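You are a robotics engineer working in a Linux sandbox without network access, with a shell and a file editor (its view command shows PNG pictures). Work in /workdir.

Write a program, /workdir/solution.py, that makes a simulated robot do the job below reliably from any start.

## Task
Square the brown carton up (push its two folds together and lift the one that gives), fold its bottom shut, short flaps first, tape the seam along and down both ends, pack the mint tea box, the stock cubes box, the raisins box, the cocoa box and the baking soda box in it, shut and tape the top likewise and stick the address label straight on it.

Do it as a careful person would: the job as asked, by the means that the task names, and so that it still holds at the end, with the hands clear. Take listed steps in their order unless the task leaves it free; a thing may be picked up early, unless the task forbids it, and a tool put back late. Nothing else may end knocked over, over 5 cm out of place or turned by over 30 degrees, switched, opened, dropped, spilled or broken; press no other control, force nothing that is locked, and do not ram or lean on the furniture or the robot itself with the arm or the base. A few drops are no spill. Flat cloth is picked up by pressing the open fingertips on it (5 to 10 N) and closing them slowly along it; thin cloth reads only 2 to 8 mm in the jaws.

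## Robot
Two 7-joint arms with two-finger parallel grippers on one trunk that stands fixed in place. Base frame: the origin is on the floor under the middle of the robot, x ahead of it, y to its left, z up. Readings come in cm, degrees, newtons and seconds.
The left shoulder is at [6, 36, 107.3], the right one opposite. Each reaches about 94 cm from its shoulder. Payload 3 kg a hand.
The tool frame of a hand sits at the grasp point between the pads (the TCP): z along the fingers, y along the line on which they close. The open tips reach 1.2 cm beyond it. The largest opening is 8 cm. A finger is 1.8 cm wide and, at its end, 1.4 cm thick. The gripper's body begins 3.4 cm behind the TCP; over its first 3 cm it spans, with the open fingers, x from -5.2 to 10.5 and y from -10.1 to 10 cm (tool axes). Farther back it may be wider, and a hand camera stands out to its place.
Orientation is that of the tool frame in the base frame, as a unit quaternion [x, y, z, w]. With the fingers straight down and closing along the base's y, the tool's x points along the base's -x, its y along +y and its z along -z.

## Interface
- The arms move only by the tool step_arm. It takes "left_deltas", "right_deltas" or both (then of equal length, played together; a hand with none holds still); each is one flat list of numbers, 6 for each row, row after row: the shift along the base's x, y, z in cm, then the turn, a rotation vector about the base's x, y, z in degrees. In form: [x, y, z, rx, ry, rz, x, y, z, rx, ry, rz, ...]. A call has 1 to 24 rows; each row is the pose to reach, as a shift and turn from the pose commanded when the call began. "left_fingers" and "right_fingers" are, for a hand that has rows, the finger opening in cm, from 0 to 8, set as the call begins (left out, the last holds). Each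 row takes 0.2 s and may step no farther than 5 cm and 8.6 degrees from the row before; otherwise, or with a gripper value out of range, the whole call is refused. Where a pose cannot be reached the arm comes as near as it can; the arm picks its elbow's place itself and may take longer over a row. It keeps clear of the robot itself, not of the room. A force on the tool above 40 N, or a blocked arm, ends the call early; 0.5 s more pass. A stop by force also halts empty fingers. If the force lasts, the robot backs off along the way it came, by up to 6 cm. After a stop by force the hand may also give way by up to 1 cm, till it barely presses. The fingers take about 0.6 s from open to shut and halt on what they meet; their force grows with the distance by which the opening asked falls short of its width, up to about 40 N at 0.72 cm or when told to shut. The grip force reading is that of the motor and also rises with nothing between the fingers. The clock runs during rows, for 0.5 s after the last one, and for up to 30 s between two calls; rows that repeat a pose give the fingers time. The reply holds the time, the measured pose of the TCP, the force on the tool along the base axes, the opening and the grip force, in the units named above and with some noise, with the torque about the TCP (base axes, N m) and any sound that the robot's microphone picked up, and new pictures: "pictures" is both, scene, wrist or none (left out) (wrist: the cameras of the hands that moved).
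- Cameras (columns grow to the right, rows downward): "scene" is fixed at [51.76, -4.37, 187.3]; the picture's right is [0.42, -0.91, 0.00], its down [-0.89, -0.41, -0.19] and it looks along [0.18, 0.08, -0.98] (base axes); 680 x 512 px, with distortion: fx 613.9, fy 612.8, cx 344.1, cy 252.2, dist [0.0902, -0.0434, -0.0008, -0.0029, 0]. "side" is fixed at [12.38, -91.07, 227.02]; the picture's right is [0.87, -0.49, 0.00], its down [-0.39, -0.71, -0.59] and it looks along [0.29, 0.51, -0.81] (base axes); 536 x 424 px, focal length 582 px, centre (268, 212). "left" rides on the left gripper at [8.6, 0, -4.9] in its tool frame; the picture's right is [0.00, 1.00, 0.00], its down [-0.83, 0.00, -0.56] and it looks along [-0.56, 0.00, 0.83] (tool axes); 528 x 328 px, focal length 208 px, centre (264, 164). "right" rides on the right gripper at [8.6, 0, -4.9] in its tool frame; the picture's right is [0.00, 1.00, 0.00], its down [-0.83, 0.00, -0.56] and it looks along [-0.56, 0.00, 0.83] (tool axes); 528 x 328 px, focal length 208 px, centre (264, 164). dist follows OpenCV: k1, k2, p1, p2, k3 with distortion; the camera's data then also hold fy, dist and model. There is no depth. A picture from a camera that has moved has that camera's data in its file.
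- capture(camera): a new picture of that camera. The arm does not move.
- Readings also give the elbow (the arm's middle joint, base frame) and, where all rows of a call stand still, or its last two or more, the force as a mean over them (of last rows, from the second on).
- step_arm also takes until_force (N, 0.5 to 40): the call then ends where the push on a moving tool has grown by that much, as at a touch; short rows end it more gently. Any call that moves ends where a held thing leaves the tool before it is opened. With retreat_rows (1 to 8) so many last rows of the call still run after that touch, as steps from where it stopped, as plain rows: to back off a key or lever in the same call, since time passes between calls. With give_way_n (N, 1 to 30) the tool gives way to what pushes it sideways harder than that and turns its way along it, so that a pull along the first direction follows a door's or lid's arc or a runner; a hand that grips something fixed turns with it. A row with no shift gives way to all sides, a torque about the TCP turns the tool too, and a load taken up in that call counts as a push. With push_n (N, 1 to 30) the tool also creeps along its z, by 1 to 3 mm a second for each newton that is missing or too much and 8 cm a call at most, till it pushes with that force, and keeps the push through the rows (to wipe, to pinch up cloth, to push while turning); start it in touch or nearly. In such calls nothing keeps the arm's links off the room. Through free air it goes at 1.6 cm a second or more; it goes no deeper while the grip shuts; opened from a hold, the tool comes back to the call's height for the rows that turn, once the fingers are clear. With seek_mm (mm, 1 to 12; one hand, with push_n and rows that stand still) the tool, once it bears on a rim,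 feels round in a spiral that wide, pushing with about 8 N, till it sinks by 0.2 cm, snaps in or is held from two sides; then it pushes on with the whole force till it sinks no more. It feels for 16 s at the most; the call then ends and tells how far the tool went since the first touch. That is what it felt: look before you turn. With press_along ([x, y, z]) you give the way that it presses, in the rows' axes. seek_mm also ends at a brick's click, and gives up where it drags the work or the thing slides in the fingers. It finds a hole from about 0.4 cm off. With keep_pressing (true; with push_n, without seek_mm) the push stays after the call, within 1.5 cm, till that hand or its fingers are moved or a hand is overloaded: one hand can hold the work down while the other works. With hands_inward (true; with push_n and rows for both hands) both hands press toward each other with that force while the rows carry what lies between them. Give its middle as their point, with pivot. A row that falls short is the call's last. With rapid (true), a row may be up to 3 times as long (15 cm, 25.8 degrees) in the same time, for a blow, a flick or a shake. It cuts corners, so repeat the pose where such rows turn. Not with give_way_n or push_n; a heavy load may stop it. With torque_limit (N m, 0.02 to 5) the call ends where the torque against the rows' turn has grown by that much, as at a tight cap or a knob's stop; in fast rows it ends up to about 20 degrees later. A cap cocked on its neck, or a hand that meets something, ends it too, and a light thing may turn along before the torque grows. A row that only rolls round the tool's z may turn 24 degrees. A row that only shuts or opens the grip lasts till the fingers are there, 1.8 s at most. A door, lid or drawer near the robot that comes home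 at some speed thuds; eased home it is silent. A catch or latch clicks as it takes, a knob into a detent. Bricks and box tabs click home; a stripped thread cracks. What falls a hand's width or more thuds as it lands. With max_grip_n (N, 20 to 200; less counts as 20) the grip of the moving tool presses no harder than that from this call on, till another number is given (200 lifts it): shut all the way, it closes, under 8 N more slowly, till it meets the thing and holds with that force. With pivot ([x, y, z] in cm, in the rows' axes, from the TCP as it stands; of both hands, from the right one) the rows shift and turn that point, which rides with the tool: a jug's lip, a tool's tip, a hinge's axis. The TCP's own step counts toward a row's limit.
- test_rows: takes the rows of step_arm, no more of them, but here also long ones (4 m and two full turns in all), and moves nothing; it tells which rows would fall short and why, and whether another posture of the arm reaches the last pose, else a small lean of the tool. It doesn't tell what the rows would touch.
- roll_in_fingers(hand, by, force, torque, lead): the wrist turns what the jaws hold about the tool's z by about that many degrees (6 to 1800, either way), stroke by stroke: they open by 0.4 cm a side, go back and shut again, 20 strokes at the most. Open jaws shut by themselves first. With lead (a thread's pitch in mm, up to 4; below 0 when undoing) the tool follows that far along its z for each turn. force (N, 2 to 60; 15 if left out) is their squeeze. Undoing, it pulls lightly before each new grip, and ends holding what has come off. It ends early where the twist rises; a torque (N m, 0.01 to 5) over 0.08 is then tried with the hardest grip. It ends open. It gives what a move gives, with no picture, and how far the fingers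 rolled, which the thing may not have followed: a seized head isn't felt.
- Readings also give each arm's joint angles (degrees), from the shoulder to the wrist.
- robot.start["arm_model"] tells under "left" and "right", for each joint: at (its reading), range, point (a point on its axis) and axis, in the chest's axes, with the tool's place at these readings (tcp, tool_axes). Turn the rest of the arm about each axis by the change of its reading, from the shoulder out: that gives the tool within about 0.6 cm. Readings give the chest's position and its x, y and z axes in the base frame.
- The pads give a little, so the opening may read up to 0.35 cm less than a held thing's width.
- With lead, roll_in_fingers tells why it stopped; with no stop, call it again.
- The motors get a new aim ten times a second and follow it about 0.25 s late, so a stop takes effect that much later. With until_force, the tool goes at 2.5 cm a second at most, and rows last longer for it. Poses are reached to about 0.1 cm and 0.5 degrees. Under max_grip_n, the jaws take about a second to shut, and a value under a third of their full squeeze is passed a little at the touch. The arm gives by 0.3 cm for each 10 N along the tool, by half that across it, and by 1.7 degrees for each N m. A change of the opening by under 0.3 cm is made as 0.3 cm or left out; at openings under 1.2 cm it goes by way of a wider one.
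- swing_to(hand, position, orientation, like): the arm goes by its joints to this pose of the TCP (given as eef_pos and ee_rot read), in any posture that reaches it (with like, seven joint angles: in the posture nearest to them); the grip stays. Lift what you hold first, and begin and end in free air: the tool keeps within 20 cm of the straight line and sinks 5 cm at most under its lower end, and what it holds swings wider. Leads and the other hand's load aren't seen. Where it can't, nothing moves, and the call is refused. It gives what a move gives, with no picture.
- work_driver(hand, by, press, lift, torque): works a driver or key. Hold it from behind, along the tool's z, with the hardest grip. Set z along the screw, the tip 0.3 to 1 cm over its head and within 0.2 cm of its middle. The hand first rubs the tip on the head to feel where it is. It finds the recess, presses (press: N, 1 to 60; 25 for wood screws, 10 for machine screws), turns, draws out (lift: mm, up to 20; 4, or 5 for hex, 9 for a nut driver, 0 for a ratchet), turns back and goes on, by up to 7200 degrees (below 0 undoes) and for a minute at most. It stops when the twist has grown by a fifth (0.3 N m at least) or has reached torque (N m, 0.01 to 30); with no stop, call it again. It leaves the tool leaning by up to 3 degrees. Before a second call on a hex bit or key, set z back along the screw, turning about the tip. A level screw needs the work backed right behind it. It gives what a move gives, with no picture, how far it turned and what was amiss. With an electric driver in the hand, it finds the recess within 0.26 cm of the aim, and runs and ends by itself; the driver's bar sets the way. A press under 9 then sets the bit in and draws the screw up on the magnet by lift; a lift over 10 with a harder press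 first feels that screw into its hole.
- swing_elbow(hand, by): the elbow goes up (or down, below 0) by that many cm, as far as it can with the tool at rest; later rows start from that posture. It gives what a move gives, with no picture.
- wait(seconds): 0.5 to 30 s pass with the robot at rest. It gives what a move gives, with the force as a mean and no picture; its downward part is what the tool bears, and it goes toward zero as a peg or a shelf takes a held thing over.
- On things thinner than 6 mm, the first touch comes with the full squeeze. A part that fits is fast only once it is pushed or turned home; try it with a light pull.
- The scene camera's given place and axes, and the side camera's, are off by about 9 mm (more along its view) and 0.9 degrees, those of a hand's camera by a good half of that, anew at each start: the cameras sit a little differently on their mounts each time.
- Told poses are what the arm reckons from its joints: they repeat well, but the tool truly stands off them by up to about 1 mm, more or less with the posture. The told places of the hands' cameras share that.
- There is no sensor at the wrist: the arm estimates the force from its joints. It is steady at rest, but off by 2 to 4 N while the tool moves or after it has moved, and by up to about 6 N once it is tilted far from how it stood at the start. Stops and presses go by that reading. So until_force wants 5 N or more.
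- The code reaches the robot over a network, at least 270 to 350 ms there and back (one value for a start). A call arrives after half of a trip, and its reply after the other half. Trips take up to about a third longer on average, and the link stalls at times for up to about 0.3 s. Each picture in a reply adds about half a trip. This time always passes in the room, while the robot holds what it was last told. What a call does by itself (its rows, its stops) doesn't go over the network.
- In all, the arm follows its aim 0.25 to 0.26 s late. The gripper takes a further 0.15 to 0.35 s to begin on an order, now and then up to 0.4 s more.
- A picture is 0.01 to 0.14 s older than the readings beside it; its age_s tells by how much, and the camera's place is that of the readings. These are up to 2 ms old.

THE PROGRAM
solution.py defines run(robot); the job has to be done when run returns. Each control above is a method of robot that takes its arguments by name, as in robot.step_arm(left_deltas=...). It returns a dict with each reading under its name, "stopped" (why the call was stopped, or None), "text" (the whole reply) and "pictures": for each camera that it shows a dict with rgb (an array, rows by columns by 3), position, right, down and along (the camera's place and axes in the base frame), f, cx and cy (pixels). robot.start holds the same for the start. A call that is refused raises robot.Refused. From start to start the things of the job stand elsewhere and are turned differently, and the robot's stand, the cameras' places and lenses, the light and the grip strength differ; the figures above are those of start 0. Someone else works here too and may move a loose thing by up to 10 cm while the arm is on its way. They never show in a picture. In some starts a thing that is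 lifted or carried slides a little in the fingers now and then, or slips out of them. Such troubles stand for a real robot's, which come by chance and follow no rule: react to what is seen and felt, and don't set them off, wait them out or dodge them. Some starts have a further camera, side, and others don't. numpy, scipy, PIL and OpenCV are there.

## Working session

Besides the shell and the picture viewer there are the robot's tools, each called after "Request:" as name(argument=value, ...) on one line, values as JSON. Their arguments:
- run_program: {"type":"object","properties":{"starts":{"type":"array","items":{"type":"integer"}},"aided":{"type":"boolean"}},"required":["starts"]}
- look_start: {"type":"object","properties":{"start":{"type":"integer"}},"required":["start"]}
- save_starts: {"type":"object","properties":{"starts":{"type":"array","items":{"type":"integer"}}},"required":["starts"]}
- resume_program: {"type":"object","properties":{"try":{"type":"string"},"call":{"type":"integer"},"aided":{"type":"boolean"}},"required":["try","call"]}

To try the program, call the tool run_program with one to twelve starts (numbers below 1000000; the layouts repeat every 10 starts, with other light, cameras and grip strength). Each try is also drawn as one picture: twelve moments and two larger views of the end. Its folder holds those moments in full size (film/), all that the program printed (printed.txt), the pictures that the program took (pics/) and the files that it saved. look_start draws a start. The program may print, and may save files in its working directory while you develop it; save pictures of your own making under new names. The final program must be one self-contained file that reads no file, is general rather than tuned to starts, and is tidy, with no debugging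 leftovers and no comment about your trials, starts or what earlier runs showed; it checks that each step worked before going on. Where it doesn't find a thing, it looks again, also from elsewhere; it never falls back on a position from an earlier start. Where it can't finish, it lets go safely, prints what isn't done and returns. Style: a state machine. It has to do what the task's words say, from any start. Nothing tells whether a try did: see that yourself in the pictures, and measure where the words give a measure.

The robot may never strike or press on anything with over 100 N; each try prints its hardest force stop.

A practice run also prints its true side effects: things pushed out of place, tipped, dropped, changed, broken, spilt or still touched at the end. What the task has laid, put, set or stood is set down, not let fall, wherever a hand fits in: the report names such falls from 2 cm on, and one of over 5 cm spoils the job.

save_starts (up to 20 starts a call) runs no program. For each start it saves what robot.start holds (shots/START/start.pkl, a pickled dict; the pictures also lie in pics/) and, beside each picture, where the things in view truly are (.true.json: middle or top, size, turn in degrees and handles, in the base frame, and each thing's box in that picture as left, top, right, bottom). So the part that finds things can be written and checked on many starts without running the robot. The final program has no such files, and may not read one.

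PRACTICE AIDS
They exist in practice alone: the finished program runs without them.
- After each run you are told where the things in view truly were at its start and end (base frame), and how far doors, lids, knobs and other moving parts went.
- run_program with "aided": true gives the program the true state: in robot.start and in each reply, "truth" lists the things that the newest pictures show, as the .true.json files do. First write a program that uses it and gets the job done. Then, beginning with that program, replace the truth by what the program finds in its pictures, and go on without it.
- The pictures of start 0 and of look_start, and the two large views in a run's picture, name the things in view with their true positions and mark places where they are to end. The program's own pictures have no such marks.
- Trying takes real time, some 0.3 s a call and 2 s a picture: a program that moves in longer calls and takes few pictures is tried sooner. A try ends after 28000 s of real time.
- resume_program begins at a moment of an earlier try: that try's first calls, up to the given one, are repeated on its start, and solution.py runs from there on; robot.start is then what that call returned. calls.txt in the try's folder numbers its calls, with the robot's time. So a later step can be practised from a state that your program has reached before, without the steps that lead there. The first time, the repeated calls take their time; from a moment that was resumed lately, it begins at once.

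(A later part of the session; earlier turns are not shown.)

```bash
cd /workdir; sed -n 420,800p src/e_job.py
```

```text
    def stack(self, box, grasp):
        """Sets the held box on its stack, unless the other stack's top box is felt to have got there; returns whether it did."""
        def place(out, height):
            yaw = 90 * side * np.sign(grasp[0, 0])
            return self.carton.pose() @ level(0, side * out, yaw, CARD - TOP + height + box.size[2] / 2) @ grasp

        side = self.next_side()
        own, other = self.stacks[side], self.stacks[-side]
        over, wall = max(sum(own), sum(other)) + 0.8, (WIDE - box.size[0]) / 2 + 0.25
        self.approach_carton(lambda: {"left": place(2.8, 15)}, step=3.5, degrees=7)
        expect(self.holds("left"), f"the {box.name} box has left the fingers")
        if not self.arms.touch("left", place(2.8, over), step=1, force=18):
            self.arms.move({"left": place(wall, over)}, step=0.4)
            if not self.arms.touch("left", place(wall, sum(own) + 0.8), step=0.5, force=14):
                self.arms.move({"left": self.arms.aim["left"]}, hold=1)
                self.arms.touch("left", place(wall, -1.5), step=0.2, force=6)
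        felt = (self.arms.at("left") - place(wall, 0))[2, 3]
        if felt > sum(own) + 1:
            self.arms.move({"left": [shifted(self.arms.aim["left"], Z * 1.5), place(2.8, 15)]}, step=2)
            expect(other and abs(felt - sum(own) - other[-1]) < 1, f"the {box.name} box does not go into its place")
            own.append(other.pop())
            return False
        self.let_go("left")
        self.arms.move({"left": [place(wall, felt + 2), place(2.8, felt + 6), place(2.8, 14)]}, step=2)
        self.stacks[side] = (own if felt > sum(own) - 1 else [felt]) + [box.size[2]]
        return True

    # The tape gun

    def look_at_gun(self):
        """Takes the right hand over the gun's handle and measures the gun from there."""
        for _ in range(3):
            before = self.gun.pose()
            self.travel({"right": before @ shifted(GUN_GRASP, Z * 12)}, opening=GUN_OPENING)
            view = self.view("right")
            self.look_for(self.gun, [view], ["right"])
            if gap(before, self.gun.pose())[0] < 1.5 and gap(self.arms.aim["right"], before @ GUN_GRASP)[0] < 13:
                return
        raise Trouble("the tape gun does not stay in its place")

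    def free_place(self, numbers, *way):
        """The nearest place for the gun at which the hand has room for a way, given in the gun's frame."""
        others = self.obstacles(self.gun)
        for by in sorted((np.array([x, y, 0]) for x in np.arange(-9, 9.5) for y in np.arange(-9, 9.5)), key=np.linalg.norm):
            gun = Gun(numbers + by)
            if (not by.any() or clearance(gun.solids(), others) > 0.8) and self.has_room(
                    "right", GUN_OPENING, others, *(gun.pose() @ T for T in way or (GUN_GRASP, shifted(GUN_GRASP, Z * HOVER)))):
                return gun.numbers
        raise Trouble("there is no room for the hand at the tape gun")

    def room_at_handle(self, T):
        """How much room the fingers have round the handle of a gun that lies at this pose."""
        return clearance(hand_at(GUN_OPENING, T @ GUN_GRASP)[:2], self.obstacles(self.gun))

    def grip_gun(self, grasp, width=2.2, opening=GUN_OPENING, force=HARDEST):
        self.reach_and_take("right", self.gun, grasp, width, opening, force)

    def follow_gun(self):
        """Measures how the gun lies in the fingers and notes any clear slide; returns whether the grip is still good."""
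        def shape(slid):
            return placed(self.arms.at("right") @ level(0, *slid[3:], 0) @ np.linalg.inv(gun_grasp(slid)), self.gun.parts())

        view = self.view("right")
        view.masked = hand_at(2.2, self.arms.at("right"))
        support = view.shows(shape(self.seen))
        for guess in itertools.product((0, 3, 6), (0, 2.5), (0, -15, 15, 35), (0,), (0, 5, -5)):
            if support < 0.7:
                fitted = fit(shape, guess, [2, 1, 8, 0.3, 3], [view], reaches=(20, 14, 14, 9, 9, 6, 4, 3, 3))
                self.seen, support = max((self.seen, support), fitted, key=lambda pair: pair[1])
        expect(self.holds("right") and support > LIKELY, "the gun has left the fingers")
        before, now = (np.linalg.inv(gun_grasp(slid)) for slid in (self.slid, self.seen))
        slide = np.linalg.norm(apply(now, ROLLER) - apply(before, ROLLER))
        if slide > SLIDE_NOISE:
            self.slid = self.seen + (self.slid - self.seen) * (SLIDE_NOISE / slide) ** 2
            self.note_grasp("right", self.held["right"].grasp @ before @ gun_grasp(self.slid))
        return np.all(np.abs(self.seen[:3]) < (2, 1, 15))

    def slide_gun(self, numbers):
        """Slides the gun over the table by the top of its handle, where the hand's body passes over the feeder."""
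        grasp = shifted(GUN_GRASP, Z * 2.4)
        self.grip_gun(grasp)
        self.arms.move({"right": self.gun.pose(numbers) @ grasp}, step=0.6, degrees=3)
        self.let_go("right")
        self.gun.numbers = numbers.copy()
        self.arms.shift(["right"], Z * 5, step=2)

    def gun_pose(self, *place):
        return self.carton.pose() @ gun_at(self.carton.numbers[3], *place) @ self.held["right"].grasp

    def roll(self, *places, **options):
        self.arms.move({"right": [self.gun_pose(*place) for place in places]}, **options)

    def press_tape(self, end, *places):
        """Presses the roller along the far (1) or near (-1) wall, harder or to either side, until the tape is heard to unroll.

        Places are given by their distance from the wall. Returns how much harder it pressed, or None if the tape did not stick.
        """
        held, grasp = self.held["right"], self.held["right"].grasp
        for deeper, aside in ((0, 0), (0.6, 0), (0.6, 1), (0.6, -1)):
            held.grasp = shifted(grasp, Z * aside)
            self.arms.sounds.clear()
            self.roll((end * (END + 1.75), *places[0][1:]), step=1, hold=2)
            self.roll(*((end * (END + out - deeper), height, tilt) for out, height, tilt in places), step=0.35, hold=2)
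            if "rip" in self.arms.sounds:
                return deeper
            self.roll((end * (END + 2.3), *places[-1][1:]), step=1)
        held.grasp = grasp
        return None

    def hold_carton(self, *places, **options):
        """Takes the left fingertips through places that are each given as a hold, a height above it and a way aside."""
        self.arms.move({"left": [self.holding(*place) for place in places]}, **options)

    def holding(self, hold, height, aside=0):
        R, x, y = HOLDS[hold]
        return self.carton.pose() @ tip_on(R, np.array([x, y + aside, TOP + height]), Z, 4)

    def follow_carton(self):
        """Notes how far the holding hand has pushed the carton."""
        shut, views = np.r_[self.carton.numbers[:4], [90] * 4], [self.view("left"), self.view("scene")]
        numbers, support = fit(self.carton.shape, shut, [0.5, 1, 3, *[0.1] * 5], views)
        if support > LIKELY:
            self.carton.numbers[:3] = numbers[:3]

    # The fallen gun

    def tip_gun(self):
        """Takes the gun that stands on edge by its roll and sets it down leaning toward its plate; returns whether it could."""
        grasp = self.fallen_grasp("right", self.gun, Z, ROLL, 3.8, 8, [Z * 10])
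        if grasp is None:
            return False
        others, (x, y, _) = self.obstacles(self.gun) + [BACK_OF_TABLE], apply(Gun(self.gun_home).pose(), ROLL)
        for yaw, ahead, aside in itertools.product((0, -20, 20, -45, 45, -90, 90, 180), (-6, 0, -12), (-3, 0, -6, 3)):
            flat = level(x + ahead, y + aside, yaw, GUN_HEIGHT) @ pose(-ROLL)
            R = turn(np.cross(Z, (flat @ grasp)[:3, 2]), 50) @ flat[:3, :3]
            T = pose([x + ahead, y + aside, TABLE - ((self.gun.corners - ROLL) @ R[2]).min()], R) @ pose(-ROLL) @ grasp
            if (clearance([apply(flat, self.gun.corners)], others) > 1 and self.room_at_handle(flat) > 2
                    and self.has_room("right", 8, others, T @ pose(-Z * 5), T, shifted(T, Z * 10))):
                self.grip_gun(grasp, 4.9, 8)
                self.set_down("right", T)
                self.gun.numbers[:3] = *flat[:2, 3], yaw
                return True
        return False

    def hang_gun(self):
        """Lifts the gun by its butt until it hangs, and lets it down in its place; returns whether it could."""
        toward_nose = self.gun.pose()[:3, 0] * [1, 1, 0] * (self.gun.pose()[0, 0] < 0)
        up = TABLE + BUTT_TO_NOSE + 3 - apply(self.gun.pose(), BUTT)[2]
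        way_up = [Z * up * share + toward_nose * ahead for share, ahead in ((0.5, 3), (0.8, 11), (1, 22))]
        grasp = self.fallen_grasp("right", self.gun, Y, BUTT, 0.5, 5, way_up)
        if grasp is None:
            return False
        camera = -np.sign(grasp[1, 1]) * X
        way_down = [on_butt(angle, camera) for angle in np.linspace(15, 84, 10)]
        home = Gun(self.free_place(self.gun_home, *way_down[::3]))
        self.grip_gun(grasp, 2.2, 5, LIGHTEST)
        self.arms.move({"right": [shifted(self.arms.aim["right"], by) for by in way_up]}, step=1.5)
        self.arms.load["right"] = [block((-4, 4), (-6, 6), (0, BUTT_TO_NOSE - 2))]
        self.travel({"right": home.pose() @ pose((0, 0, BUTT_TO_NOSE + 1), axes(-Z, camera))}, step=2, degrees=6)
        way_down.insert(0, shifted(way_down[0], Z * 4))
        self.arms.move({"right": [home.pose() @ T for T in way_down]}, step=1.5, degrees=5, hold=2)
        self.let_go("right")
        self.arms.shift(["right"], Z * 6, step=2)
        self.gun.numbers[:3] = home.numbers
        return True

    def drags(self, top):
        """Ways to take the gun by this point toward the front of its place and turn it lengthwise, the best first."""
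        def clear(motion):
            moved = [apply(motion, solid) for solid in slim]
            return clearance(moved, others) > 0.01 and np.vstack(moved)[:, 0].max() < farthest

        others, slim = self.obstacles(self.gun), [0.8 * solid + 0.2 * solid.mean(axis=0) for solid in self.gun.solids()]
        farthest = max(np.vstack(slim)[:, 0].max() + 0.5, BACK_EDGE)
        goal, askew = np.array([self.edge + 11, self.gun_home[1], top[2]]), wrap(yaw_of(self.gun.pose()), 180)
        yaws = [share * yaw for share in (1, 0.5, 0) for yaw in (-askew, 180 * np.sign(askew) - askew)][:5]
        drags = [(by, yaw) for by in block(range(-24, 13, 4), range(-24, 13, 4), [0]) for yaw in yaws
                 if abs(yaw) < 125 and np.hypot(*by[:2]) + abs(yaw) / 5 > 5]
        drags.sort(key=lambda drag: np.linalg.norm(top + drag[0] - goal) + abs(wrap(askew + drag[1], 180)) / 5)
        for by, yaw in drags[:300]:
            motions = [pose(top + share * by, turn(Z, share * yaw)) @ pose(-top) for share in np.linspace(0.1, 1, 10)]
            if all(map(clear, motions)):
                yield motions

    def drag_gun(self):
        """Drags the gun by the top of its roll, or else by its handle, to where the hand has more room at it."""
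        others, roll = self.obstacles(self.gun) + [BACK_OF_TABLE], self.gun.solids()[0]
        top = np.r_[apply(self.gun.pose(), (12, 1.4, 0))[:2], roll[:, 2].max()]
        nearer = [point for point in top - np.outer((1.5, 4), unit(2 * X + Y)) if distance(point[None], roll) < 1]
        for point, opening in [(top, 4), *((point, 0) for point in [*nearer, apply(self.gun.pose(), -2 * X) + Z * 1.6])]:
            presses = [(hand, T) for hand in HANDS[::-1]
                       for T in itertools.islice(self.presses_on(hand, point, opening, others), 12)]
            for motions in self.drags(top) if presses else ():
                for hand, T in presses:
                    arm, way = self.arms.kinematics[hand], [motion @ T for motion in motions[::3]]
                    if arm.follow(way, arm.posture(T)) is not None and self.has_room(hand, opening, others, T, *way):
                        self.park()
                        self.travel({hand: shifted(T, Z * HOVER)}, opening=opening, like={hand: arm.posture(T)})
                        dragged = motions[-1] @ self.gun.pose()
                        self.gun.numbers[:3] = *dragged[:2, 3], yaw_of(dragged)
                        return self.drag(hand, T, motions)
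        raise Trouble("the tape gun cannot be reached")

    # The flat carton

    def opened_carton(self):
        """The carton as it stands, or will stand, for packing."""
        return self.carton if self.carton.height == UPRIGHT else Carton([*self.spot, 90, *SPREAD_OPEN], UPRIGHT)

    def opening_room(self, numbers):
        """The room that the flat carton takes up on its way to this place, and the hands at its folds there."""
        frame, slab = self.flat_frame(numbers), centred(HIGH + 2 * FLAP, LONG + WIDE, 1.5) + Z * 0.75
        room = [np.vstack([apply(self.flat_frame(), slab), apply(frame, slab)])]
        for stance in (on_folds(2, 0, -1.2), on_folds(98, 0.5, 0, slide=-11, lean=(38, 8))):
            room += hand_at(4, frame @ stance["left"]) + hand_at(0, frame @ stance["right"])
        return room

    def opening_place(self):
        """The place for the flat carton that needs the least moving about."""
        here = self.carton.numbers[:3]
        fixed = self.gun.solids() + self.label.solids()
        places = [here] + [np.array([x, y, 0]) for x in np.arange(self.spot[0], 72, 2.0) for y in np.arange(-6, 20, 2.0)]
        margin = min(1, clearance(self.opening_room(here)[:1], fixed) - 0.2)
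        best, least = None, np.inf
        for place in sorted(places, key=lambda place: np.hypot(*(place - here)[:2])):
            moved = place is not here
            cost = np.hypot(*(place - here)[:2]) + abs(place[2]) / 2 + 4 * moved
            if cost < least and abs(place[2]) < 10 and place[1] > -7:
                room = self.opening_room(place)
                if clearance(room[1:], fixed) > 0.6 + 0.6 * moved and clearance(room[:1], fixed) >= margin:
                    cost += 12 * sum(clearance(box.solids(), room) < 1 for box in self.boxes)
                    best, least = (place, cost) if cost < least else (best, least)
        expect(best is not None, "there is no room to open the carton")
        return best

    # States

    def survey(self):
        """Finds the flat carton, sets the cameras right by it, and finds everything else."""
        for lens in self.lenses.values():
            lens[:] = 0
        self.arms.travel(PARKED, 100, opening=8)
        views = [self.view("scene")]
        places = search(views[0], self.carton.shape, self.carton.numbers, 25, self.carton.turns)
        if places:
            self.carton.numbers = places[0][0]
        middle = self.carton.pose()[:3, 3]
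        near, beside, above = (165, 50, 36), (100, 36, 40), (135, 68, 30)
        for stations in ((near, beside), (beside, near), (beside, above), (above, beside)):
            views += self.views_from(middle, dict(zip(HANDS, stations)))
        if not places:
            self.look_for(self.carton, views[::-1], HANDS, radius=25)
        for reaches in ((20, 20, 14, 14, 9, 9, 6), (4, 3, 3)):
            for hand in HANDS:
                centre_on_fingers([view for view in views if view.lens is self.lenses[hand]])
            fitted = fit(self.carton.shape, self.carton.numbers, self.carton.spread, views, self.lenses, reaches)
            self.carton.numbers, support = fitted
        expect(support > SURE, "the views of the flat carton do not agree")
        for thing in self.things()[1:]:
            self.look_for(thing, views[:1], ["left" if thing in self.boxes else "right"], radius=27)
        self.edge = front_edge(views[0], self.things())
        self.left_limit = max(box.numbers[1] for box in self.boxes)
        aside = max(self.gun.numbers[1] + 22, -1)
        self.spot = np.array([max(63 - aside / 2, self.edge + 9.5), aside, SEAM])
        return self.make_room

    def make_room(self):
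        """Moves a box aside that stands in the carton's way, or that the open carton would hide."""
        work = apply(level(*self.spot, TABLE), block((-16, 20), (-13, 14), (0, 20)))
        keep_out, opened = self.opening_room(self.opening_place()) + [work], self.opened_carton().solids()
        in_the_way = [box for box in self.boxes if clearance(box.solids(), keep_out) < 1]
        hidden = [box for box in self.boxes if not any(self.usable_grasps(box, False, opened))]
        if any(self.move_aside(box, keep_out) for box in in_the_way + hidden) or any(map(self.drag_box, in_the_way)):
            return self.make_room
        expect(not in_the_way, "there is no room for the boxes")
        return self.slide_flat

    def slide_flat(self):
        """Slides the flat carton to where both hands get at its folds."""
        place = self.opening_place()
        if np.array_equal(place, self.carton.numbers[:3]):
            return self.square_up

        def stance(numbers, height):
            return {hand: self.flat_frame(numbers) @ pose((-2, 11.5 * side, height + 2.2 - 0.1 * side), axes(-Z, side * Y))
                    for hand, side in SIDES.items()}

        self.approach_carton(lambda: stance(self.carton.numbers, 8), opening=0)
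        start = self.carton.numbers[:3]
        self.arms.move(stance(start, 1.4), step=2)
        self.arms.move(stance(start, 0), step=0.5, hold=2)
        self.arms.move(ways_of([stance(numbers, 0) for numbers in np.linspace(start, place, 5)[1:]]), step=1, degrees=2)
        self.arms.shift(HANDS, Z * 6)
        self.carton.numbers[:3] = place
        self.look_at_carton(corner=0.1, flaps=(0.1,) * 4)
        return self.make_room

    def square_up(self):
        """Pushes the folds together, lifts the left one, bends the carton past square and lays it on a long wall."""
        def over_folds(height):
            return goals_of(shifted(self.flat_frame(), Z * height), on_folds(2, 0, -1.2))

        def opened(corner):
            return on_folds(corner, max(13, level_slope(corner)), squeeze=np.interp(corner, [15, 40], [0.6, 0.1]),
                            slide=np.interp(corner, [40, 125], [0, -11]), sink=np.interp(corner, [20, 50], [0, 0.8]),
                            lean=(np.interp(corner, [50, 125], [0, 38]), np.interp(corner, [50, 125], [0, 18])))

        def eased(corner):
            return on_folds(corner, level_slope(corner), 0.2, -11, 0.8, (38, 18))

        def laid(share):
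            corner = 102 - 4 * share
            slope = level_slope(corner) * (1 - share) + 0.5 * share
            left, right = on_folds(corner, slope, 0.2, -11, 0.8 * (1 - share), (38, 18 - 10 * share)).values()
            return {"left": shifted(left, Z * max(2.3 - left[2, 3], 0)), "right": shifted(right, -Z * 0.8 * share)}

        self.approach_carton(lambda: over_folds(8), opening={"left": 4, "right": 0})
        frame, gently = self.flat_frame(), dict(step=1.2, degrees=4)
        self.arms.move(over_folds(1.2), step=2.5)
        self.arms.move(over_folds(0.1), step=0.3)
        self.arms.move(goals_of(frame, on_folds(2, 0, 0.6)), hold=2, **gently)
        self.arms.move(ways_of([on_folds(2 + slope, slope, 0.6) for slope in (0.5, 1, 2, 3, 5, 7, 9, 11, 13)], frame), **gently)
        self.arms.move(ways_of([opened(corner) for corner in range(18, 133, 3)], frame), **gently)
        self.arms.wait(12)
        back = [eased(corner) for corner in range(126, 101, -6)] + [laid(share) for share in np.linspace(0, 1, 12)[1:]]
        self.arms.move(ways_of(back, frame), hold=2, **gently)
        self.arms.shift(["right"], frame[:3, :3] @ [0, -4, 1], step=1.5)
        self.arms.shift(["left"], frame[:3, :3] @ [0, 2, 4], step=1.5)
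        self.carton.numbers[:4] = *apply(frame, [0, -3.5, 0])[:2], self.carton.numbers[2], 90
        self.look_at_carton(corner=12)
        expect(abs(self.carton.numbers[3] - 90) < 15, "the carton is not square")
        return self.stand_up

    def stand_up(self):
        """Takes the lying carton by a flap and stands it on its place, bottom up."""
        def grasp():
            x, y, _ = WIDE / 2 * np.array([cos(self.carton.numbers[3]), sin(self.carton.numbers[3]), 0])
            return pose((x, y + CARD / 2, 10.3), axes(-Z, X))

        self.park("left")
        self.approach_carton(lambda: {"right": self.carton.pose() @ shifted(grasp(), Z * 6)}, opening=3.5)
        lying, held = self.carton.pose(), grasp()
        self.arms.move({"right": lying @ held}, step=2)
        self.take("right", self.carton, CARD, 3.5)

        def at(x, y, height, pitch, yaw):
            return pose((x, y, height), turn(Z, yaw) @ turn(Y, pitch) @ LYING) @ held

        x, y, _ = self.spot
        near = min(x, 62)
        self.arms.shift(["right"], Z * 6, step=1.5)
        tipping = [at(near, y, height, pitch, 0) for height, pitch in ((89, 0), (90.5, 30), (90.5, 60), (89, 90))]
        self.arms.move({"right": tipping}, step=2, degrees=6)
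        turning = [at(near + share * (x - near), y, 88.5, 90, share * (SEAM - 90)) for share in (0.25, 0.5, 0.75, 1)]
        self.arms.move({"right": turning}, degrees=6)
        self.arms.move({"right": at(x, y, BOTTOM_UP - 0.05, 90, SEAM - 90)}, step=0.5, hold=2)
        self.let_go("right")
        self.arms.shift(["right"], Z * 6)
        self.carton = Carton([*self.spot, self.carton.numbers[3], 0, 0, 0, 0], BOTTOM_UP)
        self.look_at_carton(corner=6)
        self.done("square the carton up")
        return self.fold_short_flaps

    def fold_short_flaps(self):
        """Bends both short flaps well past level and holds them there, so that they stay about level."""
        def stance(angle, back=0.0):
            hands = {}
            for hand, flap in (("right", 1), ("left", 3)):
                point, normal = flap_contact(flap, angle, np.interp(angle, [-10, 0, 45, 90, 135], [6.8, 6.2, 5.0, 3.8, 3.9]))
                leans = (leaning(flap, lean, turn(Z, 12) @ Y * SIDES[hand]) for lean in range(15, -41, -5))
                tips = (tip_on(R, point + back * normal, normal, 8, np.sign(R[:, 1] @ inward_of(flap))) for R in leans)
                hands[hand] = self.arms.first_reached(hand, (self.carton.pose() @ T for T in tips))
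            return hands

        def hover():
            return {hand: shifted(T, Z * 5) for hand, T in stance(first, 2).items()}

        first = min(self.carton.numbers[5], self.carton.numbers[7], 0)
        self.approach_carton(hover, opening=8)
        self.arms.move(stance(first, 2), step=2.5)
        self.arms.move(ways_of([stance(angle) for angle in [*np.arange(first, 152, 10), 156, 163]]), step=1.5, degrees=5)
```

```bash
cd /workdir; sed -n 800,1158p src/e_job.py
```

```text
        self.arms.move(ways_of([stance(angle) for angle in [*np.arange(first, 152, 10), 156, 163]]), step=1.5, degrees=5)
        self.arms.wait(8)
        bent = all(gap(self.arms.at(hand), self.arms.aim[hand])[0] < 1 for hand in HANDS)
        self.carton.numbers[[5, 7]] = 95
        self.arms.move(ways_of([stance(angle) for angle in range(150, 79, -10)] + [hover()]), step=2, degrees=5)
        expect(bent, "a short flap is not bent far enough")
        self.look_at_carton()
        return self.fold_long_flaps

    def fold_long_flaps(self):
        """Folds both long flaps shut and holds them there, so that they stay more than half shut."""
        def stance(angle=None, back=0.0):
            hands = {}
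            for hand, flap in (("right", 0), ("left", 2)):
                point, normal = flap_contact(flap, first[hand] if angle is None else max(angle, first[hand]), 4.5)
                hands[hand] = self.carton.pose() @ tip_on(leaning(flap, 35, -inward_of(flap)), point + back * normal, normal, 6)
            return hands

        def outside(up):
            return {hand: shifted(T, self.carton.pose()[:3, :3] @ [0, -SIDES[hand] * first[hand] / 17, up])
                    for hand, T in stance(back=3.6).items()}

        first = {"right": min(self.carton.numbers[4], 0), "left": min(self.carton.numbers[6], 0)}
        self.approach_carton(lambda: outside(7), opening=6)
        self.arms.move(ways_of([outside(0), stance(back=3.6)]), step=2)
        self.arms.move(ways_of([stance(angle) for angle in np.linspace(min(first.values()), 70, 8)]), step=0.5, until_force=22)
        self.arms.move(ways_of([stance(angle) for angle in (80, 90, 95)]), step=1.5, hold=2)
        self.arms.wait(5)
        across = self.carton.pose()[:3, 1]
        self.arms.move({hand: shifted(self.arms.aim[hand], 5 * side * across + 9 * Z) for hand, side in SIDES.items()}, step=2)
        self.carton.numbers[[4, 6]] = 52
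        self.look_at_carton(flaps=(15, 0.1, 15, 0.1))
        expect(min(self.carton.numbers[[4, 6]]) > 40, "the long flaps stand too far open")
        self.done("fold its top shut" if self.carton.height == UPRIGHT else "fold its bottom shut")
        return self.take_gun

    def find_gun(self):
        """Finds the gun wherever and however it has come to lie, and works it back to its place, plate down."""
        self.park()
        self.gun, views = FallenGun(self.gun), [self.view("scene")]
        for station in ((170, 62, 36), (100, 48, 36)):
            views += self.views_from(np.array([80, self.spot[1] - 14, TABLE]), {"right": station})
        self.look_for(self.carton, views, HANDS)
        for view in views:
            view.masked += self.carton.solids()
        self.look_for(self.gun, views, ["right"], radius=38)
        T = self.gun.pose()
        if T[2, 2] > 0.96 and close(T, Gun(self.gun_home).pose(), 10, 40) and self.room_at_handle(T) > 0.5:
            self.gun = Gun([*T[:2, 3], yaw_of(T)])
            return self.take_gun
        if not (self.tip_gun() if abs(T[2, 1]) > 0.55 else self.hang_gun()):
            self.drag_gun()
        return self.find_gun

    def take_gun(self):
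        """Takes the tape gun deep in the fingers, after sliding it out from beside the label's feeder if need be."""
        self.bring_carton_back()
        self.park()
        self.look_at_gun()
        if self.gun_home is None:
            self.gun_home = self.gun.numbers.copy()
        for _ in range(2):
            free = self.free_place(self.gun.numbers)
            if not np.array_equal(free, self.gun.numbers):
                self.slide_gun(free)
                self.look_at_gun()
        self.grip_gun(GUN_GRASP)
        self.slid = self.seen = np.zeros(5)
        expect(self.follow_gun(), "the gun lies askew in the fingers")
        self.arms.shift(["right"], Z * 2.5, step=1)
        return self.return_gun if self.taped else self.start_tape

    def start_tape(self):
        """Holds the carton shut with the left hand and presses the tape's end on the far wall."""
        waiting = shifted(self.gun_pose(END + 4, UPRIGHT - self.carton.height - TAIL, 0), -18 * self.carton.pose()[:3, 1])
        self.travel({"right": waiting}, step=3, degrees=6, like=TAPING_POSTURE)
        self.arms.lift_elbow("right")
        expect(self.carton_in_place(), "the carton has been moved")
        self.travel({"left": self.holding("near", 7)}, opening=4)
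        self.hold_carton(("near", -0.5), step=1, hold=2)
        self.follow_carton()
        expect(self.follow_gun(), "the gun has slid in the fingers")
        self.roll((END + 4, -TAIL, 0), step=2)
        expect(self.follow_gun(), "the gun has slid in the fingers")
        deeper = self.press_tape(1, (-0.7, -TAIL, 0))
        expect(deeper is not None, "the tape does not stick")
        self.roll((END - 1.3 - deeper, 0, 0), step=0.6, hold=2)
        return self.tape_seam

    def tape_seam(self):
        """Rolls the tape over the far edge, feels for the top and runs along the seam, while the left hand makes way."""
        self.roll((END + 0.6, 1, 3), (END + 0.2, 2.0, 6), (END - 1, 2.2, 8), step=0.6, degrees=3, hold=2)
        self.follow_gun()
        touched = self.arms.touch("right", self.gun_pose(END - 1, -0.5, 8), step=0.1, force=6)
        expect(touched, "the roller does not meet the carton")
        held, top = self.held["right"], ROLLER_RADIUS - PRESS
        held.grasp = shifted(held.grasp, X * (self.gun_pose(END - 1, ROLLER_RADIUS, 8) - self.arms.aim["right"])[2, 3])
        self.roll((END - 1, top, 8), (END - 7, top, 8), step=0.6, hold=2)
        self.hold_carton(("near", 4), ("near", 4, 18), ("beside", 5, 12), ("beside", 2))
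        self.arms.lift_elbow("left")
        self.hold_carton(("beside", -0.8), step=0.7, hold=2)
        self.follow_gun()
        self.roll((END - 7, top, 8), (END - 12, top, 0), (0.3 - END, top, 0), step=0.8, degrees=2, hold=2)
        return self.end_tape

    def end_tape(self):
        """Rolls the tape down the near wall and cuts it by tilting the gun."""
        self.roll((-END - 0.8, 1.6, 15), (-END - 2, 0.9, 40), (-END - 2.3, -0.9, 80), step=3, degrees=6)
        self.hold_carton(("beside", 1.5), ("middle", 1.5), ("middle", 0.4), ("middle", -0.7), step=1.5, hold=1)
        self.follow_carton()
        self.follow_gun()
        self.press_tape(-1, (0.45, -0.9, 80), (-0.1, -TAIL, 80))
        self.arms.sounds.clear()
        for tilt in (35, 25, 15):
            if "snap" not in self.arms.sounds:
                self.follow_gun()
                self.roll((-END - 0.1, -TAIL, 58), (-END - 0.2, -TAIL, tilt), step=3, degrees=6, hold=1)
        self.roll((-END - (3 if "snap" in self.arms.sounds else 11), -TAIL, 35), step=2)
        self.hold_carton(("middle", 5), ("middle", 8, 22), step=3.5)
        self.carton.numbers[4:], self.taped = 90, True
        return self.return_gun

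    def return_gun(self):
        """Lays the gun back where it was found."""
        self.gun.numbers = self.free_place(self.gun_home)
        self.set_down("right", self.gun.pose() @ self.held["right"].grasp)
        if not np.array_equal(self.gun.numbers, self.gun_home):
            self.slide_gun(self.gun_home)
        self.gun_home, self.taped = None, False
        return self.check_tape

    def check_tape(self):
        """Looks at the seam and at both ends, and has them taped again where tape is missing."""
        views = self.look_at_carton(flaps=(15, 0.1, 15, 0.1))
        expect(min(self.carton.numbers[[4, 6]]) > 72, "the long flaps are not shut")
        self.carton.numbers[4:] = 90
        for hand, other, flap in (("left", "right", 3), ("right", "left", 1)):
            out = -inward_of(flap)
            over_end = Z * (TOP + 8) + out * (END + 1)
            poses = (self.carton.pose() @ pose(over_end, leaning(flap, lean, out)) for lean in range(0, -41, -5))
            self.park(other)
            self.travel({hand: self.arms.first_reached(hand, poses)}, opening=8)
            views.append(self.view(hand))
        expect(not bare_places(self.carton, views), "tape is missing")
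        self.done("tape its top" if self.carton.height == UPRIGHT else "tape its bottom")
        return self.take_label if self.carton.height == UPRIGHT else self.turn_over

    def turn_over(self):
        """Holds the carton between both hands, lifts it and rolls it over its ends."""
        self.bring_carton_back()
        self.take_carton()
        frame = self.flat_frame()
        lifts = [(0, 2), (20, 5), *[(turned, 7.5) for turned in range(45, 166, 15)], (180, 5.5)]
        self.arms.move(ways_of([on_long_walls(turned, 0.4, lift) for turned, lift in lifts], frame), step=2, degrees=5, hold=2)
        self.arms.move(goals_of(frame, on_long_walls(180, 0.4, 0)), step=0.3, hold=2)
        self.arms.move(goals_of(frame, on_long_walls(180, -4, 0.1)), step=1.5)
        return self.check_turn

    def check_turn(self):
        """Feels whether the carton is open at the top, since its outline is the same either way up."""
        def at_rim(height):
            return self.carton.pose() @ pose(Z * (LONG_HINGE + FLAP + TIP + height), DOWN)

        self.carton = Carton([*self.carton.numbers[:3], 90, 0, 0, 0, 0], UPRIGHT)
        self.look_at_carton()
        self.park("left")
        self.travel({"right": at_rim(2)}, opening=0)
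        if self.arms.touch("right", at_rim(-2.2), step=0.4, force=8):
            self.carton = Carton([*self.carton.numbers[:4], 90, 90, 90, 90], BOTTOM_UP)
            raise Trouble("the carton is still bottom up")
        return self.spread_flaps

    def spread_flaps(self):
        """Bends the top flaps outward, so that the hand fits in with a box."""
        def stance(flaps, angle, back=0.0):
            hands = {}
            for hand, flap in zip(("right", "left"), flaps):
                point, normal = flap_contact(flap, angle, 5.3, face=-1)
                aside = turn(X, -12 * (flap == 3))
                leans = (aside @ leaning(flap, lean, -X if flap % 2 else -inward_of(flap)) for lean in range(20, -41, -5))
                tips = (tip_on(R, point + back * normal, normal) for R in leans)
                hands[hand] = self.arms.first_reached(hand, (self.carton.pose() @ T for T in tips))
            return hands

        for flaps, last in (((0, 2), -86), ((1, 3), -42)):
            first = max(*self.carton.numbers[4:][list(flaps)], 0)
            self.approach_carton(lambda: {hand: shifted(T, Z * 6) for hand, T in stance(flaps, first, 2).items()}, opening=0)
            self.arms.move(stance(flaps, first, 2), step=2)
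            self.arms.move(ways_of([stance(flaps, angle) for angle in np.linspace(first, last, 8)]), step=1.5, degrees=5)
            self.arms.wait(4)
            self.arms.move(ways_of([stance(flaps, 0.7 * last), stance(flaps, 0.45 * last, 1)]), step=1.5, degrees=5)
            self.carton.numbers[4:][list(flaps)] = 0.58 * last
        self.look_at_carton(flaps=(12,) * 4)
        expect(np.all(self.carton.numbers[4:] < (-30, -6, -30, -6)), "the flaps do not stay open")
        self.park("right")
        return self.pack

    def pack(self):
        """Puts the next box on one of two stacks in the carton's middle, where the short flaps pass them."""
        box = self.boxes[0]
        self.at_hand, (grasp, opening) = 0, next(iter(self.easiest_grasps(box, True)), (None, None))
        if grasp is None:
            around = [apply(box.pose(), centred(24, 24, 4))]
            expect(self.move_aside(box, []) or self.drag_box(box)
                   or any(self.move_aside(other, around) for other in self.boxes[1:] if clearance(other.solids(), around) < 1),
                   f"the {box.name} box cannot be reached")
            return self.pack
        if not self.pick(box, grasp, opening):
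            return self.pack
        self.carton.spread[3:] = 1, 4, 4, 4, 4
        self.look_for(self.carton, [self.view("scene")], ["right"])
        expect(any(self.stack(box, grasp) for _ in range(2)), f"there is no room for the {box.name} box in the carton")
        self.boxes.pop(0)
        if self.boxes:
            return self.pack
        self.done("pack the boxes")
        self.look_at_carton()
        return self.fold_short_flaps

    def find_box(self):
        """Finds the box that was last at hand wherever and however it has come to lie, and lays it flat on the table."""
        self.park()
        box = self.boxes[self.at_hand] = FallenBox(self.boxes[self.at_hand])
        views = [self.view("scene")]
        self.look_for(box, views, ["left"], radius=35)
        for station in ((170, 55, 26), (110, 50, 26)):
            views += self.views_from(box.pose()[:3, 3], {"left": station})
        self.look_for(box, views, ["left"], radius=6)
        T = box.pose()
        if abs(T[2, 2]) < 0.96 or box.numbers[5] > 1.5:
            self.park()
            expect(self.lay_flat(box), f"the fallen {box.name} box cannot be reached")
            return self.find_box
        self.boxes[self.at_hand] = Box(box.name, [*T[:2, 3], yaw_of(T)])
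        return self.pack if self.carton.height else self.make_room

    def take_label(self):
        """Pinches the end of the label that stands out from its feeder and peels it off."""
        def pinch(past, height):
            return self.label.pose() @ on_label(past, height, PINCH_PITCH)

        self.park()
        self.arms.grip("right", 3)
        self.arms.swing("right", self.label.pose() @ on_label(-2, 14), PEELING_POSTURE)
        self.arms.move({"right": pinch(-2, 6)}, step=2)
        before = self.view("right")
        self.look_for(self.label, [before], ["right"])
        if gap(self.arms.aim["right"], pinch(-2, 6))[0] > 1.5:
            return self.take_label
        self.arms.move({"right": [pinch(-2, 3), pinch(-1.5, 1.0), pinch(-0.5, 0.1), pinch(1.9, 0.1)]}, step=1)
        for past, height, opening in ((1.9, 0.1, 1.4), (2.3, 1.3, 1.4), (2.3, 1.3, 0), (2.3, 1.6, 0)):
            self.arms.attempt({"right": pinch(past, height)}, opening=opening, step=0.6, hold=3)
        self.arms.move({"right": pinch(2, 5)}, step=0.5)
        self.arms.move({"right": self.label.pose() @ on_label(-2, 14)}, step=1)
        self.peeled = whiteness(self.label, self.view("right")) < 0.6 * whiteness(self.label, before)
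        expect(self.peeled, "the label is still on its feeder")
        return self.lay_label

    def lay_label(self):
        """Sets the label's far end on the carton, rolls the rest down and lets go."""
        self.arms.move({"left": shifted(PARKED["left"], 18 * Y)})
        self.arms.bend("right", self.carton.pose() @ LABEL_PLACE @ on_label(1.8, 20), LAYING_POSTURE)
        self.approach_carton(lambda: {"right": self.carton.pose() @ LABEL_PLACE @ on_label(1.8, 12)})
        place = self.carton.pose() @ LABEL_PLACE
        rolling = [place @ on_label(*at) for at in ((4.5, 8), (4.3, 6.5), (3.2, 5), (2.6, 3.5), (2.2, 2.2))]
        self.arms.move({"right": rolling}, LET_GO, step=0.5, hold=2)
        self.arms.grip("right", 2)
        self.peeled = False
        self.arms.move({"right": place @ on_label(-3, 2.8)}, step=0.5)
        self.arms.move({"right": place @ on_label(-8, 8)}, step=2)
        return self.press_label

    def press_label(self):
        """Finds the label on the carton and presses it on from end to end."""
        views = self.look_at_carton(flaps=(0.1,) * 4)
        place = self.carton.pose() @ LABEL_PLACE
        label = Label([*place[:2, 3], yaw_of(place)], place[2, 3])
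        expect(locate(label, views, 8, []), "the label is not on the carton")

        def touch(x, height):
            return label.pose() @ pose((x, 0, TIP + height), DOWN)

        self.travel({"right": touch(5, 2)}, opening=3)
        for x in np.linspace(5, -5, 7):
            self.arms.move({"right": [touch(x, 1), touch(x, 0.2), touch(x, -0.5)]}, step=0.8, hold=3)
            self.arms.move({"right": touch(x, 1)}, step=0.8)
        expect(abs(wrap(label.numbers[2] - yaw_of(place))) < 8, "the label is not straight")
        self.done("stick the label on")
        return None

    def recover(self):
        """Clears the hands, looks at how the carton stands now and picks the state to go on with."""
        state = self.interrupted
        if state in (self.tape_seam, self.end_tape) and "right" in self.held and self.holds("right"):
            self.arms.attempt({"right": shifted(self.arms.at("right"), Z * 12)}, step=2)
        self.clear_hands()
        if state in (self.survey, self.make_room, self.pack, self.find_box):
            return state if self.at_hand is None else self.find_box
        self.look_at_carton(corner=12, flaps=(20,) * 4)
        if not self.carton.height:
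            return self.stand_up if abs(self.carton.numbers[3] - 90) < 15 else self.make_room
        if self.gun_home is not None:
            return self.find_gun
        if state in (self.turn_over, self.check_turn):
            return self.turn_over if state == self.check_turn and self.carton.height == BOTTOM_UP else self.check_turn
        if state in (self.fold_long_flaps, self.take_gun, self.check_tape):
            shut = self.carton.numbers[[4, 6]]
            return self.take_gun if min(shut) > 40 else self.fold_long_flaps if max(shut) > 20 else self.fold_short_flaps
        return self.press_label if state == self.lay_label and not self.peeled else state

    # The machine

    def done(self, step):
        self.steps = [other for other in self.steps if other != step]

    def clear_hands(self):
        """Puts back what the hands hold and takes them away from the work."""
        self.arms.aim = {hand: self.arms.at(hand) for hand in HANDS}
        for hand in [hand for hand in self.held if not self.holds(hand)]:
            self.let_go(hand)
        for hand, held in list(self.held.items()):
            self.park(*(other for other in HANDS if other != hand))
            self.set_down(hand, held.thing.pose() @ held.grasp)
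        self.park()

    def stand_down(self):
        """Ends with the hands empty and clear; what cannot be put back is lowered where it is."""
        for _ in range(TRIES):
            try:
                if self.peeled:
                    self.peeled = False
                    self.travel({"right": self.label.pose() @ on_label(2, 6, 0)})
                    self.arms.grip("right", 3)
                return self.clear_hands()
            except Trouble:
                for hand in list(self.held):
                    T = self.arms.at(hand)
                    self.arms.attempt({hand: pose((*T[:2, 3], TABLE), T[:3, :3])}, step=0.5, until_force=7)
                    self.arms.attempt({hand: self.arms.aim[hand]}, opening=self.held.pop(hand).opening, hold=3)
                    self.arms.load[hand] = []
        print("The hands are not clear of the work.")

    def run(self, state=None):
        state, troubles, visits = state or self.survey, collections.Counter(), collections.Counter()
        while state and visits[state] < VISITS:
            visits[state] += 1
            try:
                state = state()
            except Trouble as trouble:
                print(f"{state.__name__}: {trouble}")
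                self.interrupted = self.interrupted if state == self.recover else state
                troubles[self.interrupted, len(self.steps), len(self.boxes)] += 1
                state = self.recover if max(troubles.values()) < TRIES else None
        self.stand_down()
        print(f"Not done: {'; '.join(self.steps)}" if self.steps else "The carton is packed, taped and labelled.")


def run(robot):
    Job(robot).run()
```

```bash
cd /workdir; dev/st.sh 107_start91 | tr '\n' ' '; echo; dev/lg.sh 107_start91 130 175 170 | grep -v "fit " | head -70; cat src/c_arms.py | sed -n 60,258p
```

```text
107_start91: survey@0 make_room@14 make_room@24 slide_flat@24 make_room@34 slide_flat@34 square_up@34 stand_up@51 fold_short_flaps@70 fold_long_flaps@80 take_gun@91 start_tape@99 tape_seam@114 end_tape@124 return_gun@135 [!!137] recover@137 find_gun@143 take_gun@149 [!!155] recover@155 find_gun@160 take_gun@166 [!!171] recover@171 find_gun@176 take_gun@182 [!!188] recover@188 find_gun@193 take_gun@199 [!!204] recover@204 find_gun@209 take_gun@215 [!!221] recover@221 find_gun@226 take_gun@232 [!!237] recover@237 find_gun@242 take_gun@248 [!!254]  
#130 |r p=[32.1 8.9 97.2] F=[0.6 1.8 -2.7] 
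#131 |r p=[33.5 8.9 93.2] F=[-11.7 2.6 -1.8] heard: rip, rip
#133 |r p=[42.8 7.2 103.2] F=[-6.9 2.0 -2.8] heard: snap
#134 |r p=[40.1 7.6 103.3] F=[-0.4 2.2 -3.8] 
#135 |l p=[68.3 24.8 101.5] F=[1.0 1.1 -0.2] 
== return_gun
#136 |r p=[67.0 -18.6 93.0] F=[1.1 2.6 -3.1] 
#137 |r p=[67.1 -18.6 83.0] F=[0.5 2.4 0.8] stopped in row 3 (right hand): the held thing left the tool; 
!! a move ended early: stopped in row 3 (right hand): the held thing left the tool; 
== recover
#138 rf=4.2 |r p=[67.0 -18.6 83.0] F=[-0.1 2.4 0.7] 
#139 |l p=[36.0 34.0 106.] F=[0.4 0.6 -0.9] |r p=[36.0 -34.0 106.] F=[1.2 -0.3 -1.1] 
#140 |l p=[54.9 19.6 108.0] F=[0.4 0.6 -1.4] |r p=[51.1 -10.1 108.0] F=[-0.1 1.6 -0.2] 
== find_gun
#144 |l p=[36.0 34.1 105.9] F=[-0.4 0.3 -1.2] |r p=[35.9 -34.0 105.9] F=[2.1 3.1 -0.1] 
#146 |r p=[71.2 -11.3 100.0] F=[1.6 0.6 0.1] 
#148 |r p=[77.4 -24.4 97.1] F=[1.2 1.6 -1.5] 
== take_gun
#150 |l p=[36.0 34.1 106.0] F=[0.7 1.8 -0.6] |r p=[36.1 -34.0 106.0] F=[1.0 2.5 0.2] 
#151 swing_to hand=right |r p=[35.9 -34.0 105.9] F=[0.8 1.6 -0.8] 
#152 rf=4.2 |r p=[67.7 -23.9 88.1] F=[-0.1 0.3 0.4] 
#154 |r p=[67.8 -24.1 80.6] F=[2.1 0.8 1.1] 
#155 until_force=10 |r p=[67.8 -24.1 78.0] F=[1.3 1.6 1.0] stopped in row 6 TOUCH
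!! the fingers do not get round the tape gun
== recover
#156 |l p=[36.0 34.0 106.] F=[-0.1 0.6 -0.3] |r p=[36.0 -34.0 106.1] F=[0.8 0.4 1.0] 
#157 |l p=[55.8 19.5 108.0] F=[0.2 0.5 -0.4] |r p=[51.8 -10.1 108.1] F=[0.4 0.5 -0.4] 
== find_gun
#161 |l p=[36.0 33.9 106.0] F=[0.5 -0.1 -0.3] |r p=[36.1 -34.0 106.1] F=[2.0 0.6 -0.9] 
#163 |r p=[71.2 -11.4 100.0] F=[2.0 1.4 -1.1] 
#165 |r p=[77.4 -24.5 97.2] F=[0.2 0.8 0.0] 
== take_gun
#167 |l p=[36.0 34.0 106.] F=[0.3 1.6 0.1] |r p=[36.0 -34.0 106.] F=[-0.4 1.0 0.6] 
#168 rf=4.2 |r p=[67.8 -23.9 88.1] F=[0.5 1.5 -1.6] 
#170 |r p=[67.8 -24.1 80.5] F=[1.9 1.9 -1.7] 
#171 until_force=10 |r p=[67.8 -24.1 78.1] F=[0.7 0.6 -0.7] stopped in row 6 TOUCH
!! the fingers do not get round the tape gun
== recover
#172 |l p=[36.0 34.0 106.] F=[0.8 2.0 -0.1] |r p=[36.1 -34.0 106.0] F=[1.2 2.0 -0.2] 
#173 |l p=[55.7 19.5 108.0] F=[0.6 2.2 0.3] |r p=[51.7 -10.0 108.0] F=[0.2 1.2 -1.0] 
                J[:, ((q <= self.low) & (step < 0)) | ((q >= self.high) & (step > 0))] = 0
            q = q + step * min(1, 0.4 / max(np.abs(step).max(), 1e-9))
        return None

    def follow(self, way, q):
        """The joint angles after a way through these poses, or None."""
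        for T in way:
            before, q = q, self.solve(T, q)
            if q is None or np.abs(q - before).max() > 70:
                return None
        return q

    def posture(self, T):
        return next((q for q in (self.solve(T, seed) for seed in POSTURES) if q is not None), None)


class Arms:
    """Moves both arms by absolute poses and keeps their last readings."""

    def __init__(self, robot):
        self.robot, self.reply = robot, robot.start
        chest = pose(self.reply["chest position"], np.array(self.reply["chest axes"]).T)
        self.kinematics = {hand: Kinematics(self.reply["arm_model"][hand], chest) for hand in HANDS}
        self.aim = {hand: self.at(hand) for hand in HANDS}
        self.load = {hand: [] for hand in HANDS}
        self.sounds, self.force = [], dict.fromkeys(HANDS, HARDEST)

    def read(self, hand, what):
        return np.array(self.reply[f"{hand}_{what}"], float)

    def at(self, hand):
        return pose(self.read(hand, "eef_pos"), Rotation.from_quat(self.read(hand, "ee_rot")).as_matrix())

    def reaches(self, hand, *poses):
        return all(self.kinematics[hand].posture(T) is not None for T in poses)

    def strain(self, hand, T):
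        """How far the wrist is from an easy bend and roll with the hand at a pose that it reaches."""
        *_, bend, roll = self.kinematics[hand].posture(T)
        return max(25 - bend, 0) + max(abs(roll + 45) - 115, 0)

    def forearm(self, hand, T):
        """The room that the forearm may take up with the hand at a pose that it reaches; a straight wrist leaves it more play."""
        q = self.kinematics[hand].posture(T)
        _, joints, directions = self.kinematics[hand].chain(np.radians(q))
        bulge, play = joints[5] - 7.5 * SIDES[hand] * directions[5], max(22 - abs(q[5]), 0) * 0.6
        return np.vstack([centred(10, 10 + play, 10 + play / 3) + point for point in (joints[3], joints[5], bulge)])

    def first_reached(self, hand, poses):
        """The first of the poses that the hand reaches with room to spare."""
        T = next((T for T in poses if self.reaches(hand, T, shifted(T, HOVER * Z + X))), None)
        expect(T is not None, f"the {hand} arm does not reach that far")
        return T

    def solids(self, forearms):
        solids = []
        for hand in HANDS:
            solids += self.room(hand, self.at(hand))
            if forearms:
                joint = block((-7, 7), (-7, 7), (-5, 5))
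                solids.append(np.vstack([joint + self.read(hand, "elbow"), joint + apply(self.at(hand), -22 * Z)]))
        return solids

    def call(self, control, **arguments):
        """Runs a control and returns why it ended early, if it did."""
        try:
            self.reply = getattr(self.robot, control)(**arguments)
        except self.robot.Refused as refusal:
            return f"refused: {refusal}"
        self.sounds += re.findall(r"\w+", " ".join(re.findall(r"heard:(.*)", self.reply["text"])))
        return self.reply["stopped"] or ("out of reach" if "out of reach" in self.reply["text"] else None)

    def wait(self, seconds):
        self.call("wait", seconds=seconds)

    def lift_elbow(self, hand):
        self.move({hand: self.aim[hand]})
        if self.call("swing_elbow", hand=hand, by=25):
            self.aim[hand] = self.at(hand)

    def rows(self, ways, step, degrees):
        """The hands' ways cut into short steps, each hand reaching its n-th pose when the other does."""
        ways = {hand: [self.aim[hand], *np.reshape(way, (-1, 4, 4))] for hand, way in ways.items()}
        rows = []
        for k in range(max(map(len, ways.values())) - 1):
            legs = {hand: (way[min(k, len(way) - 1)], way[min(k + 1, len(way) - 1)]) for hand, way in ways.items()}
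            count = int(np.ceil(max(np.max(np.divide(gap(*leg), (step, degrees))) for leg in legs.values()) - 1e-3))
            rows += [{hand: blend(*leg, (n + 1) / count) for hand, leg in legs.items()} for n in range(count)]
        return rows or [{hand: way[-1] for hand, way in ways.items()}]

    def apart(self, ways):
        """Whether the hands and their loads keep clear of each other on these ways."""
        return all(clearance(*(self.room(hand, row.get(hand, self.aim[hand])) for hand in HANDS)) > 1
                   for row in self.rows(ways, step=5, degrees=15))

    def clears(self, hand, way, obstacles):
        """Whether the hand and its load keep clear of the obstacles from the first pose of this way to the last."""
        return all(clearance(self.room(hand, blend(A, B, share)), obstacles) > 1.2
                   for A, B in zip(way, way[1:]) for share in (0, 1 / 3, 2 / 3, 1))

    def room(self, hand, T):
        return [apply(T, solid) for solid in hand_solids(float(self.read(hand, "opening"))) + self.load[hand]]

    def attempt(self, ways, step=4.5, degrees=8.0, hold=0, opening=None, **options):
        """Takes the hands through their poses and holds the last; returns why that ended early, if it did."""
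        rows = self.rows(ways, step, degrees)
        rows += rows[-1:] * hold
        for first in range(0, len(rows), 24):
            part = rows[first:first + 24]
            for hand, aim in ((hand, self.aim[hand]) for hand in ways):
                options[f"{hand}_deltas"] = [float(number) for row in part for number in (
                    *(row[hand][:3, 3] - aim[:3, 3]), *rotvec(row[hand][:3, :3] @ aim[:3, :3].T))]
                if opening is not None:
                    options[f"{hand}_fingers"] = float(opening[hand] if isinstance(opening, dict) else opening)
            stop = self.call("step_arm", **options)
            self.aim.update({hand: self.at(hand) for hand in HANDS} if stop else part[-1])
            if stop:
                return stop
        return None

    def move(self, ways, tolerate=None, **options):
        """Returns whether the hands got through their ways; only a stop of the tolerated kind may keep them from it."""
        stop = self.attempt(ways, **options)
        expect(not stop or tolerate and re.search(tolerate, stop), f"a move ended early: {stop}")
        return not stop

    def touch(self, hand, goal, step, force):
        """Goes straight toward the goal until the push on the hand grows by this force; returns whether it did."""
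        start = self.aim[hand]
        if self.move({hand: goal}, TOUCHED, step=step, until_force=force):
            return False
        way, gone = (T[:3, 3] - start[:3, 3] for T in (goal, self.at(hand)))
        self.aim[hand] = blend(start, goal, gone @ way / (way @ way))
        return True

    def shift(self, hands, by, **options):
        self.move({hand: shifted(self.aim[hand], by) for hand in hands}, **options)

    def grip(self, hand, opening, force=HARDEST):
        limit, self.force[hand] = {} if force == self.force[hand] else {"max_grip_n": force}, force
        self.move({hand: self.aim[hand]}, LET_GO, opening=opening, hold=3 if force == HARDEST else 9, **limit)

    def raised(self, hand, T, floor):
        lowest = np.vstack(self.room(hand, T))[:, 2].min()
        return shifted(T, Z * max(floor - lowest, 0))

    def route(self, hand, goal, floor, like):
        """A way to the goal that stays above the floor's height and that the arm can follow, or None."""
        start = self.aim[hand]
        tilt = np.cross(start[:3, 2], goal[:3, 2]) + 1e-9 * X
        lean = np.degrees(np.arctan2(np.linalg.norm(tilt), start[:3, 2] @ goal[:3, 2]))
        roll = rotvec((turn(tilt, lean) @ start[:3, :3]).T @ goal[:3, :3])[2]
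        for by in (roll, roll - 360 * np.sign(roll)):
            shares = np.linspace(0, 1, 2 + int(max(np.hypot(by, lean) / 23, gap(start, goal)[0] / 13)))
            way = [pose(blend(start, goal, s)[:3, 3], turn(tilt, s * lean) @ start[:3, :3] @ turn(Z, s * by)) for s in shares]
            way = [self.raised(hand, T, floor) for T in way] + [goal]
            end = self.kinematics[hand].follow(way, self.read(hand, "joint angles"))
            if end is not None and (like is None or np.abs(end - like)[4:].max() < 100):
                return way
        return None

    def travel(self, goals, floor, opening=None, like=None, **options):
        """Takes hands up over the floor's height, across and down to their goals: together, or else one at a time."""
        like = {hand: None for hand in goals} | (like or {})
        for hand in HANDS:
            if not close(self.aim[hand], self.at(hand), 0.35, 2):
                self.aim[hand] = self.at(hand)
        ways = {hand: self.route(hand, goal, floor, like[hand]) for hand, goal in goals.items()}
        if all(ways.values()) and self.apart(ways) and self.move(ways, ARM_LIMITS, opening=opening, **options):
            return
        up = {hand: self.raised(hand, self.aim[hand], floor) for hand in HANDS}
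        out = {hand: SIDES[hand] * Y * max(32 - SIDES[hand] * T[1, 3], 0) for hand, T in up.items()}
        self.move({hand: [T, shifted(T, out[hand])] for hand, T in up.items()}, ARM_LIMITS, **options)
        for hand, goal in goals.items():
            way = self.route(hand, goal, floor, like[hand])
            if not (way and self.move({hand: way}, ARM_LIMITS, opening=opening, **options)):
                self.move({hand: self.raised(hand, self.aim[hand], floor + 5)}, ARM_LIMITS, opening=opening, **options)
                above = [self.raised(hand, shifted(goal, SIDES[hand] * Y * aside), floor + 5) for aside in (8, 0)]
                self.swing(hand, next((T for T in above if self.reaches(hand, T)), self.raised(hand, goal, floor)), like[hand])
                self.move({hand: [self.raised(hand, goal, floor), goal]}, **options)

    def bend(self, hand, goal, like):
        """Takes the hand to a goal by its joints, elbow and wrist first, so that the wrist may pass through the straight."""
        arm, start = self.kinematics[hand], self.read(hand, "joint angles")
        end = arm.solve(goal, like)
        expect(end is not None, f"the {hand} arm does not reach that far")
        between = np.where(np.isin(range(7), (3, 5)), end, start)
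        postures = [*np.linspace(start, between, 12), *np.linspace(between, end, 12)[1:]]
        first, *way = (arm.chain(np.radians(q))[0] for q in postures)
        self.move({hand: [T @ np.linalg.inv(first) @ self.aim[hand] for T in way] + [goal]}, step=3, degrees=7)

    def swing(self, hand, goal, like):
        like = self.kinematics[hand].posture(goal) if like is None else like
        expect(like is not None, f"the {hand} arm does not reach that far")
        stop = self.call("swing_to", hand=hand, position=goal[:3, 3].tolist(), like=[float(angle) for angle in like],
                         orientation=Rotation.from_matrix(goal[:3, :3]).as_quat().tolist())
        self.aim[hand] = self.at(hand) if stop else goal
        expect(not stop, f"a swing ended early: {stop}")
```

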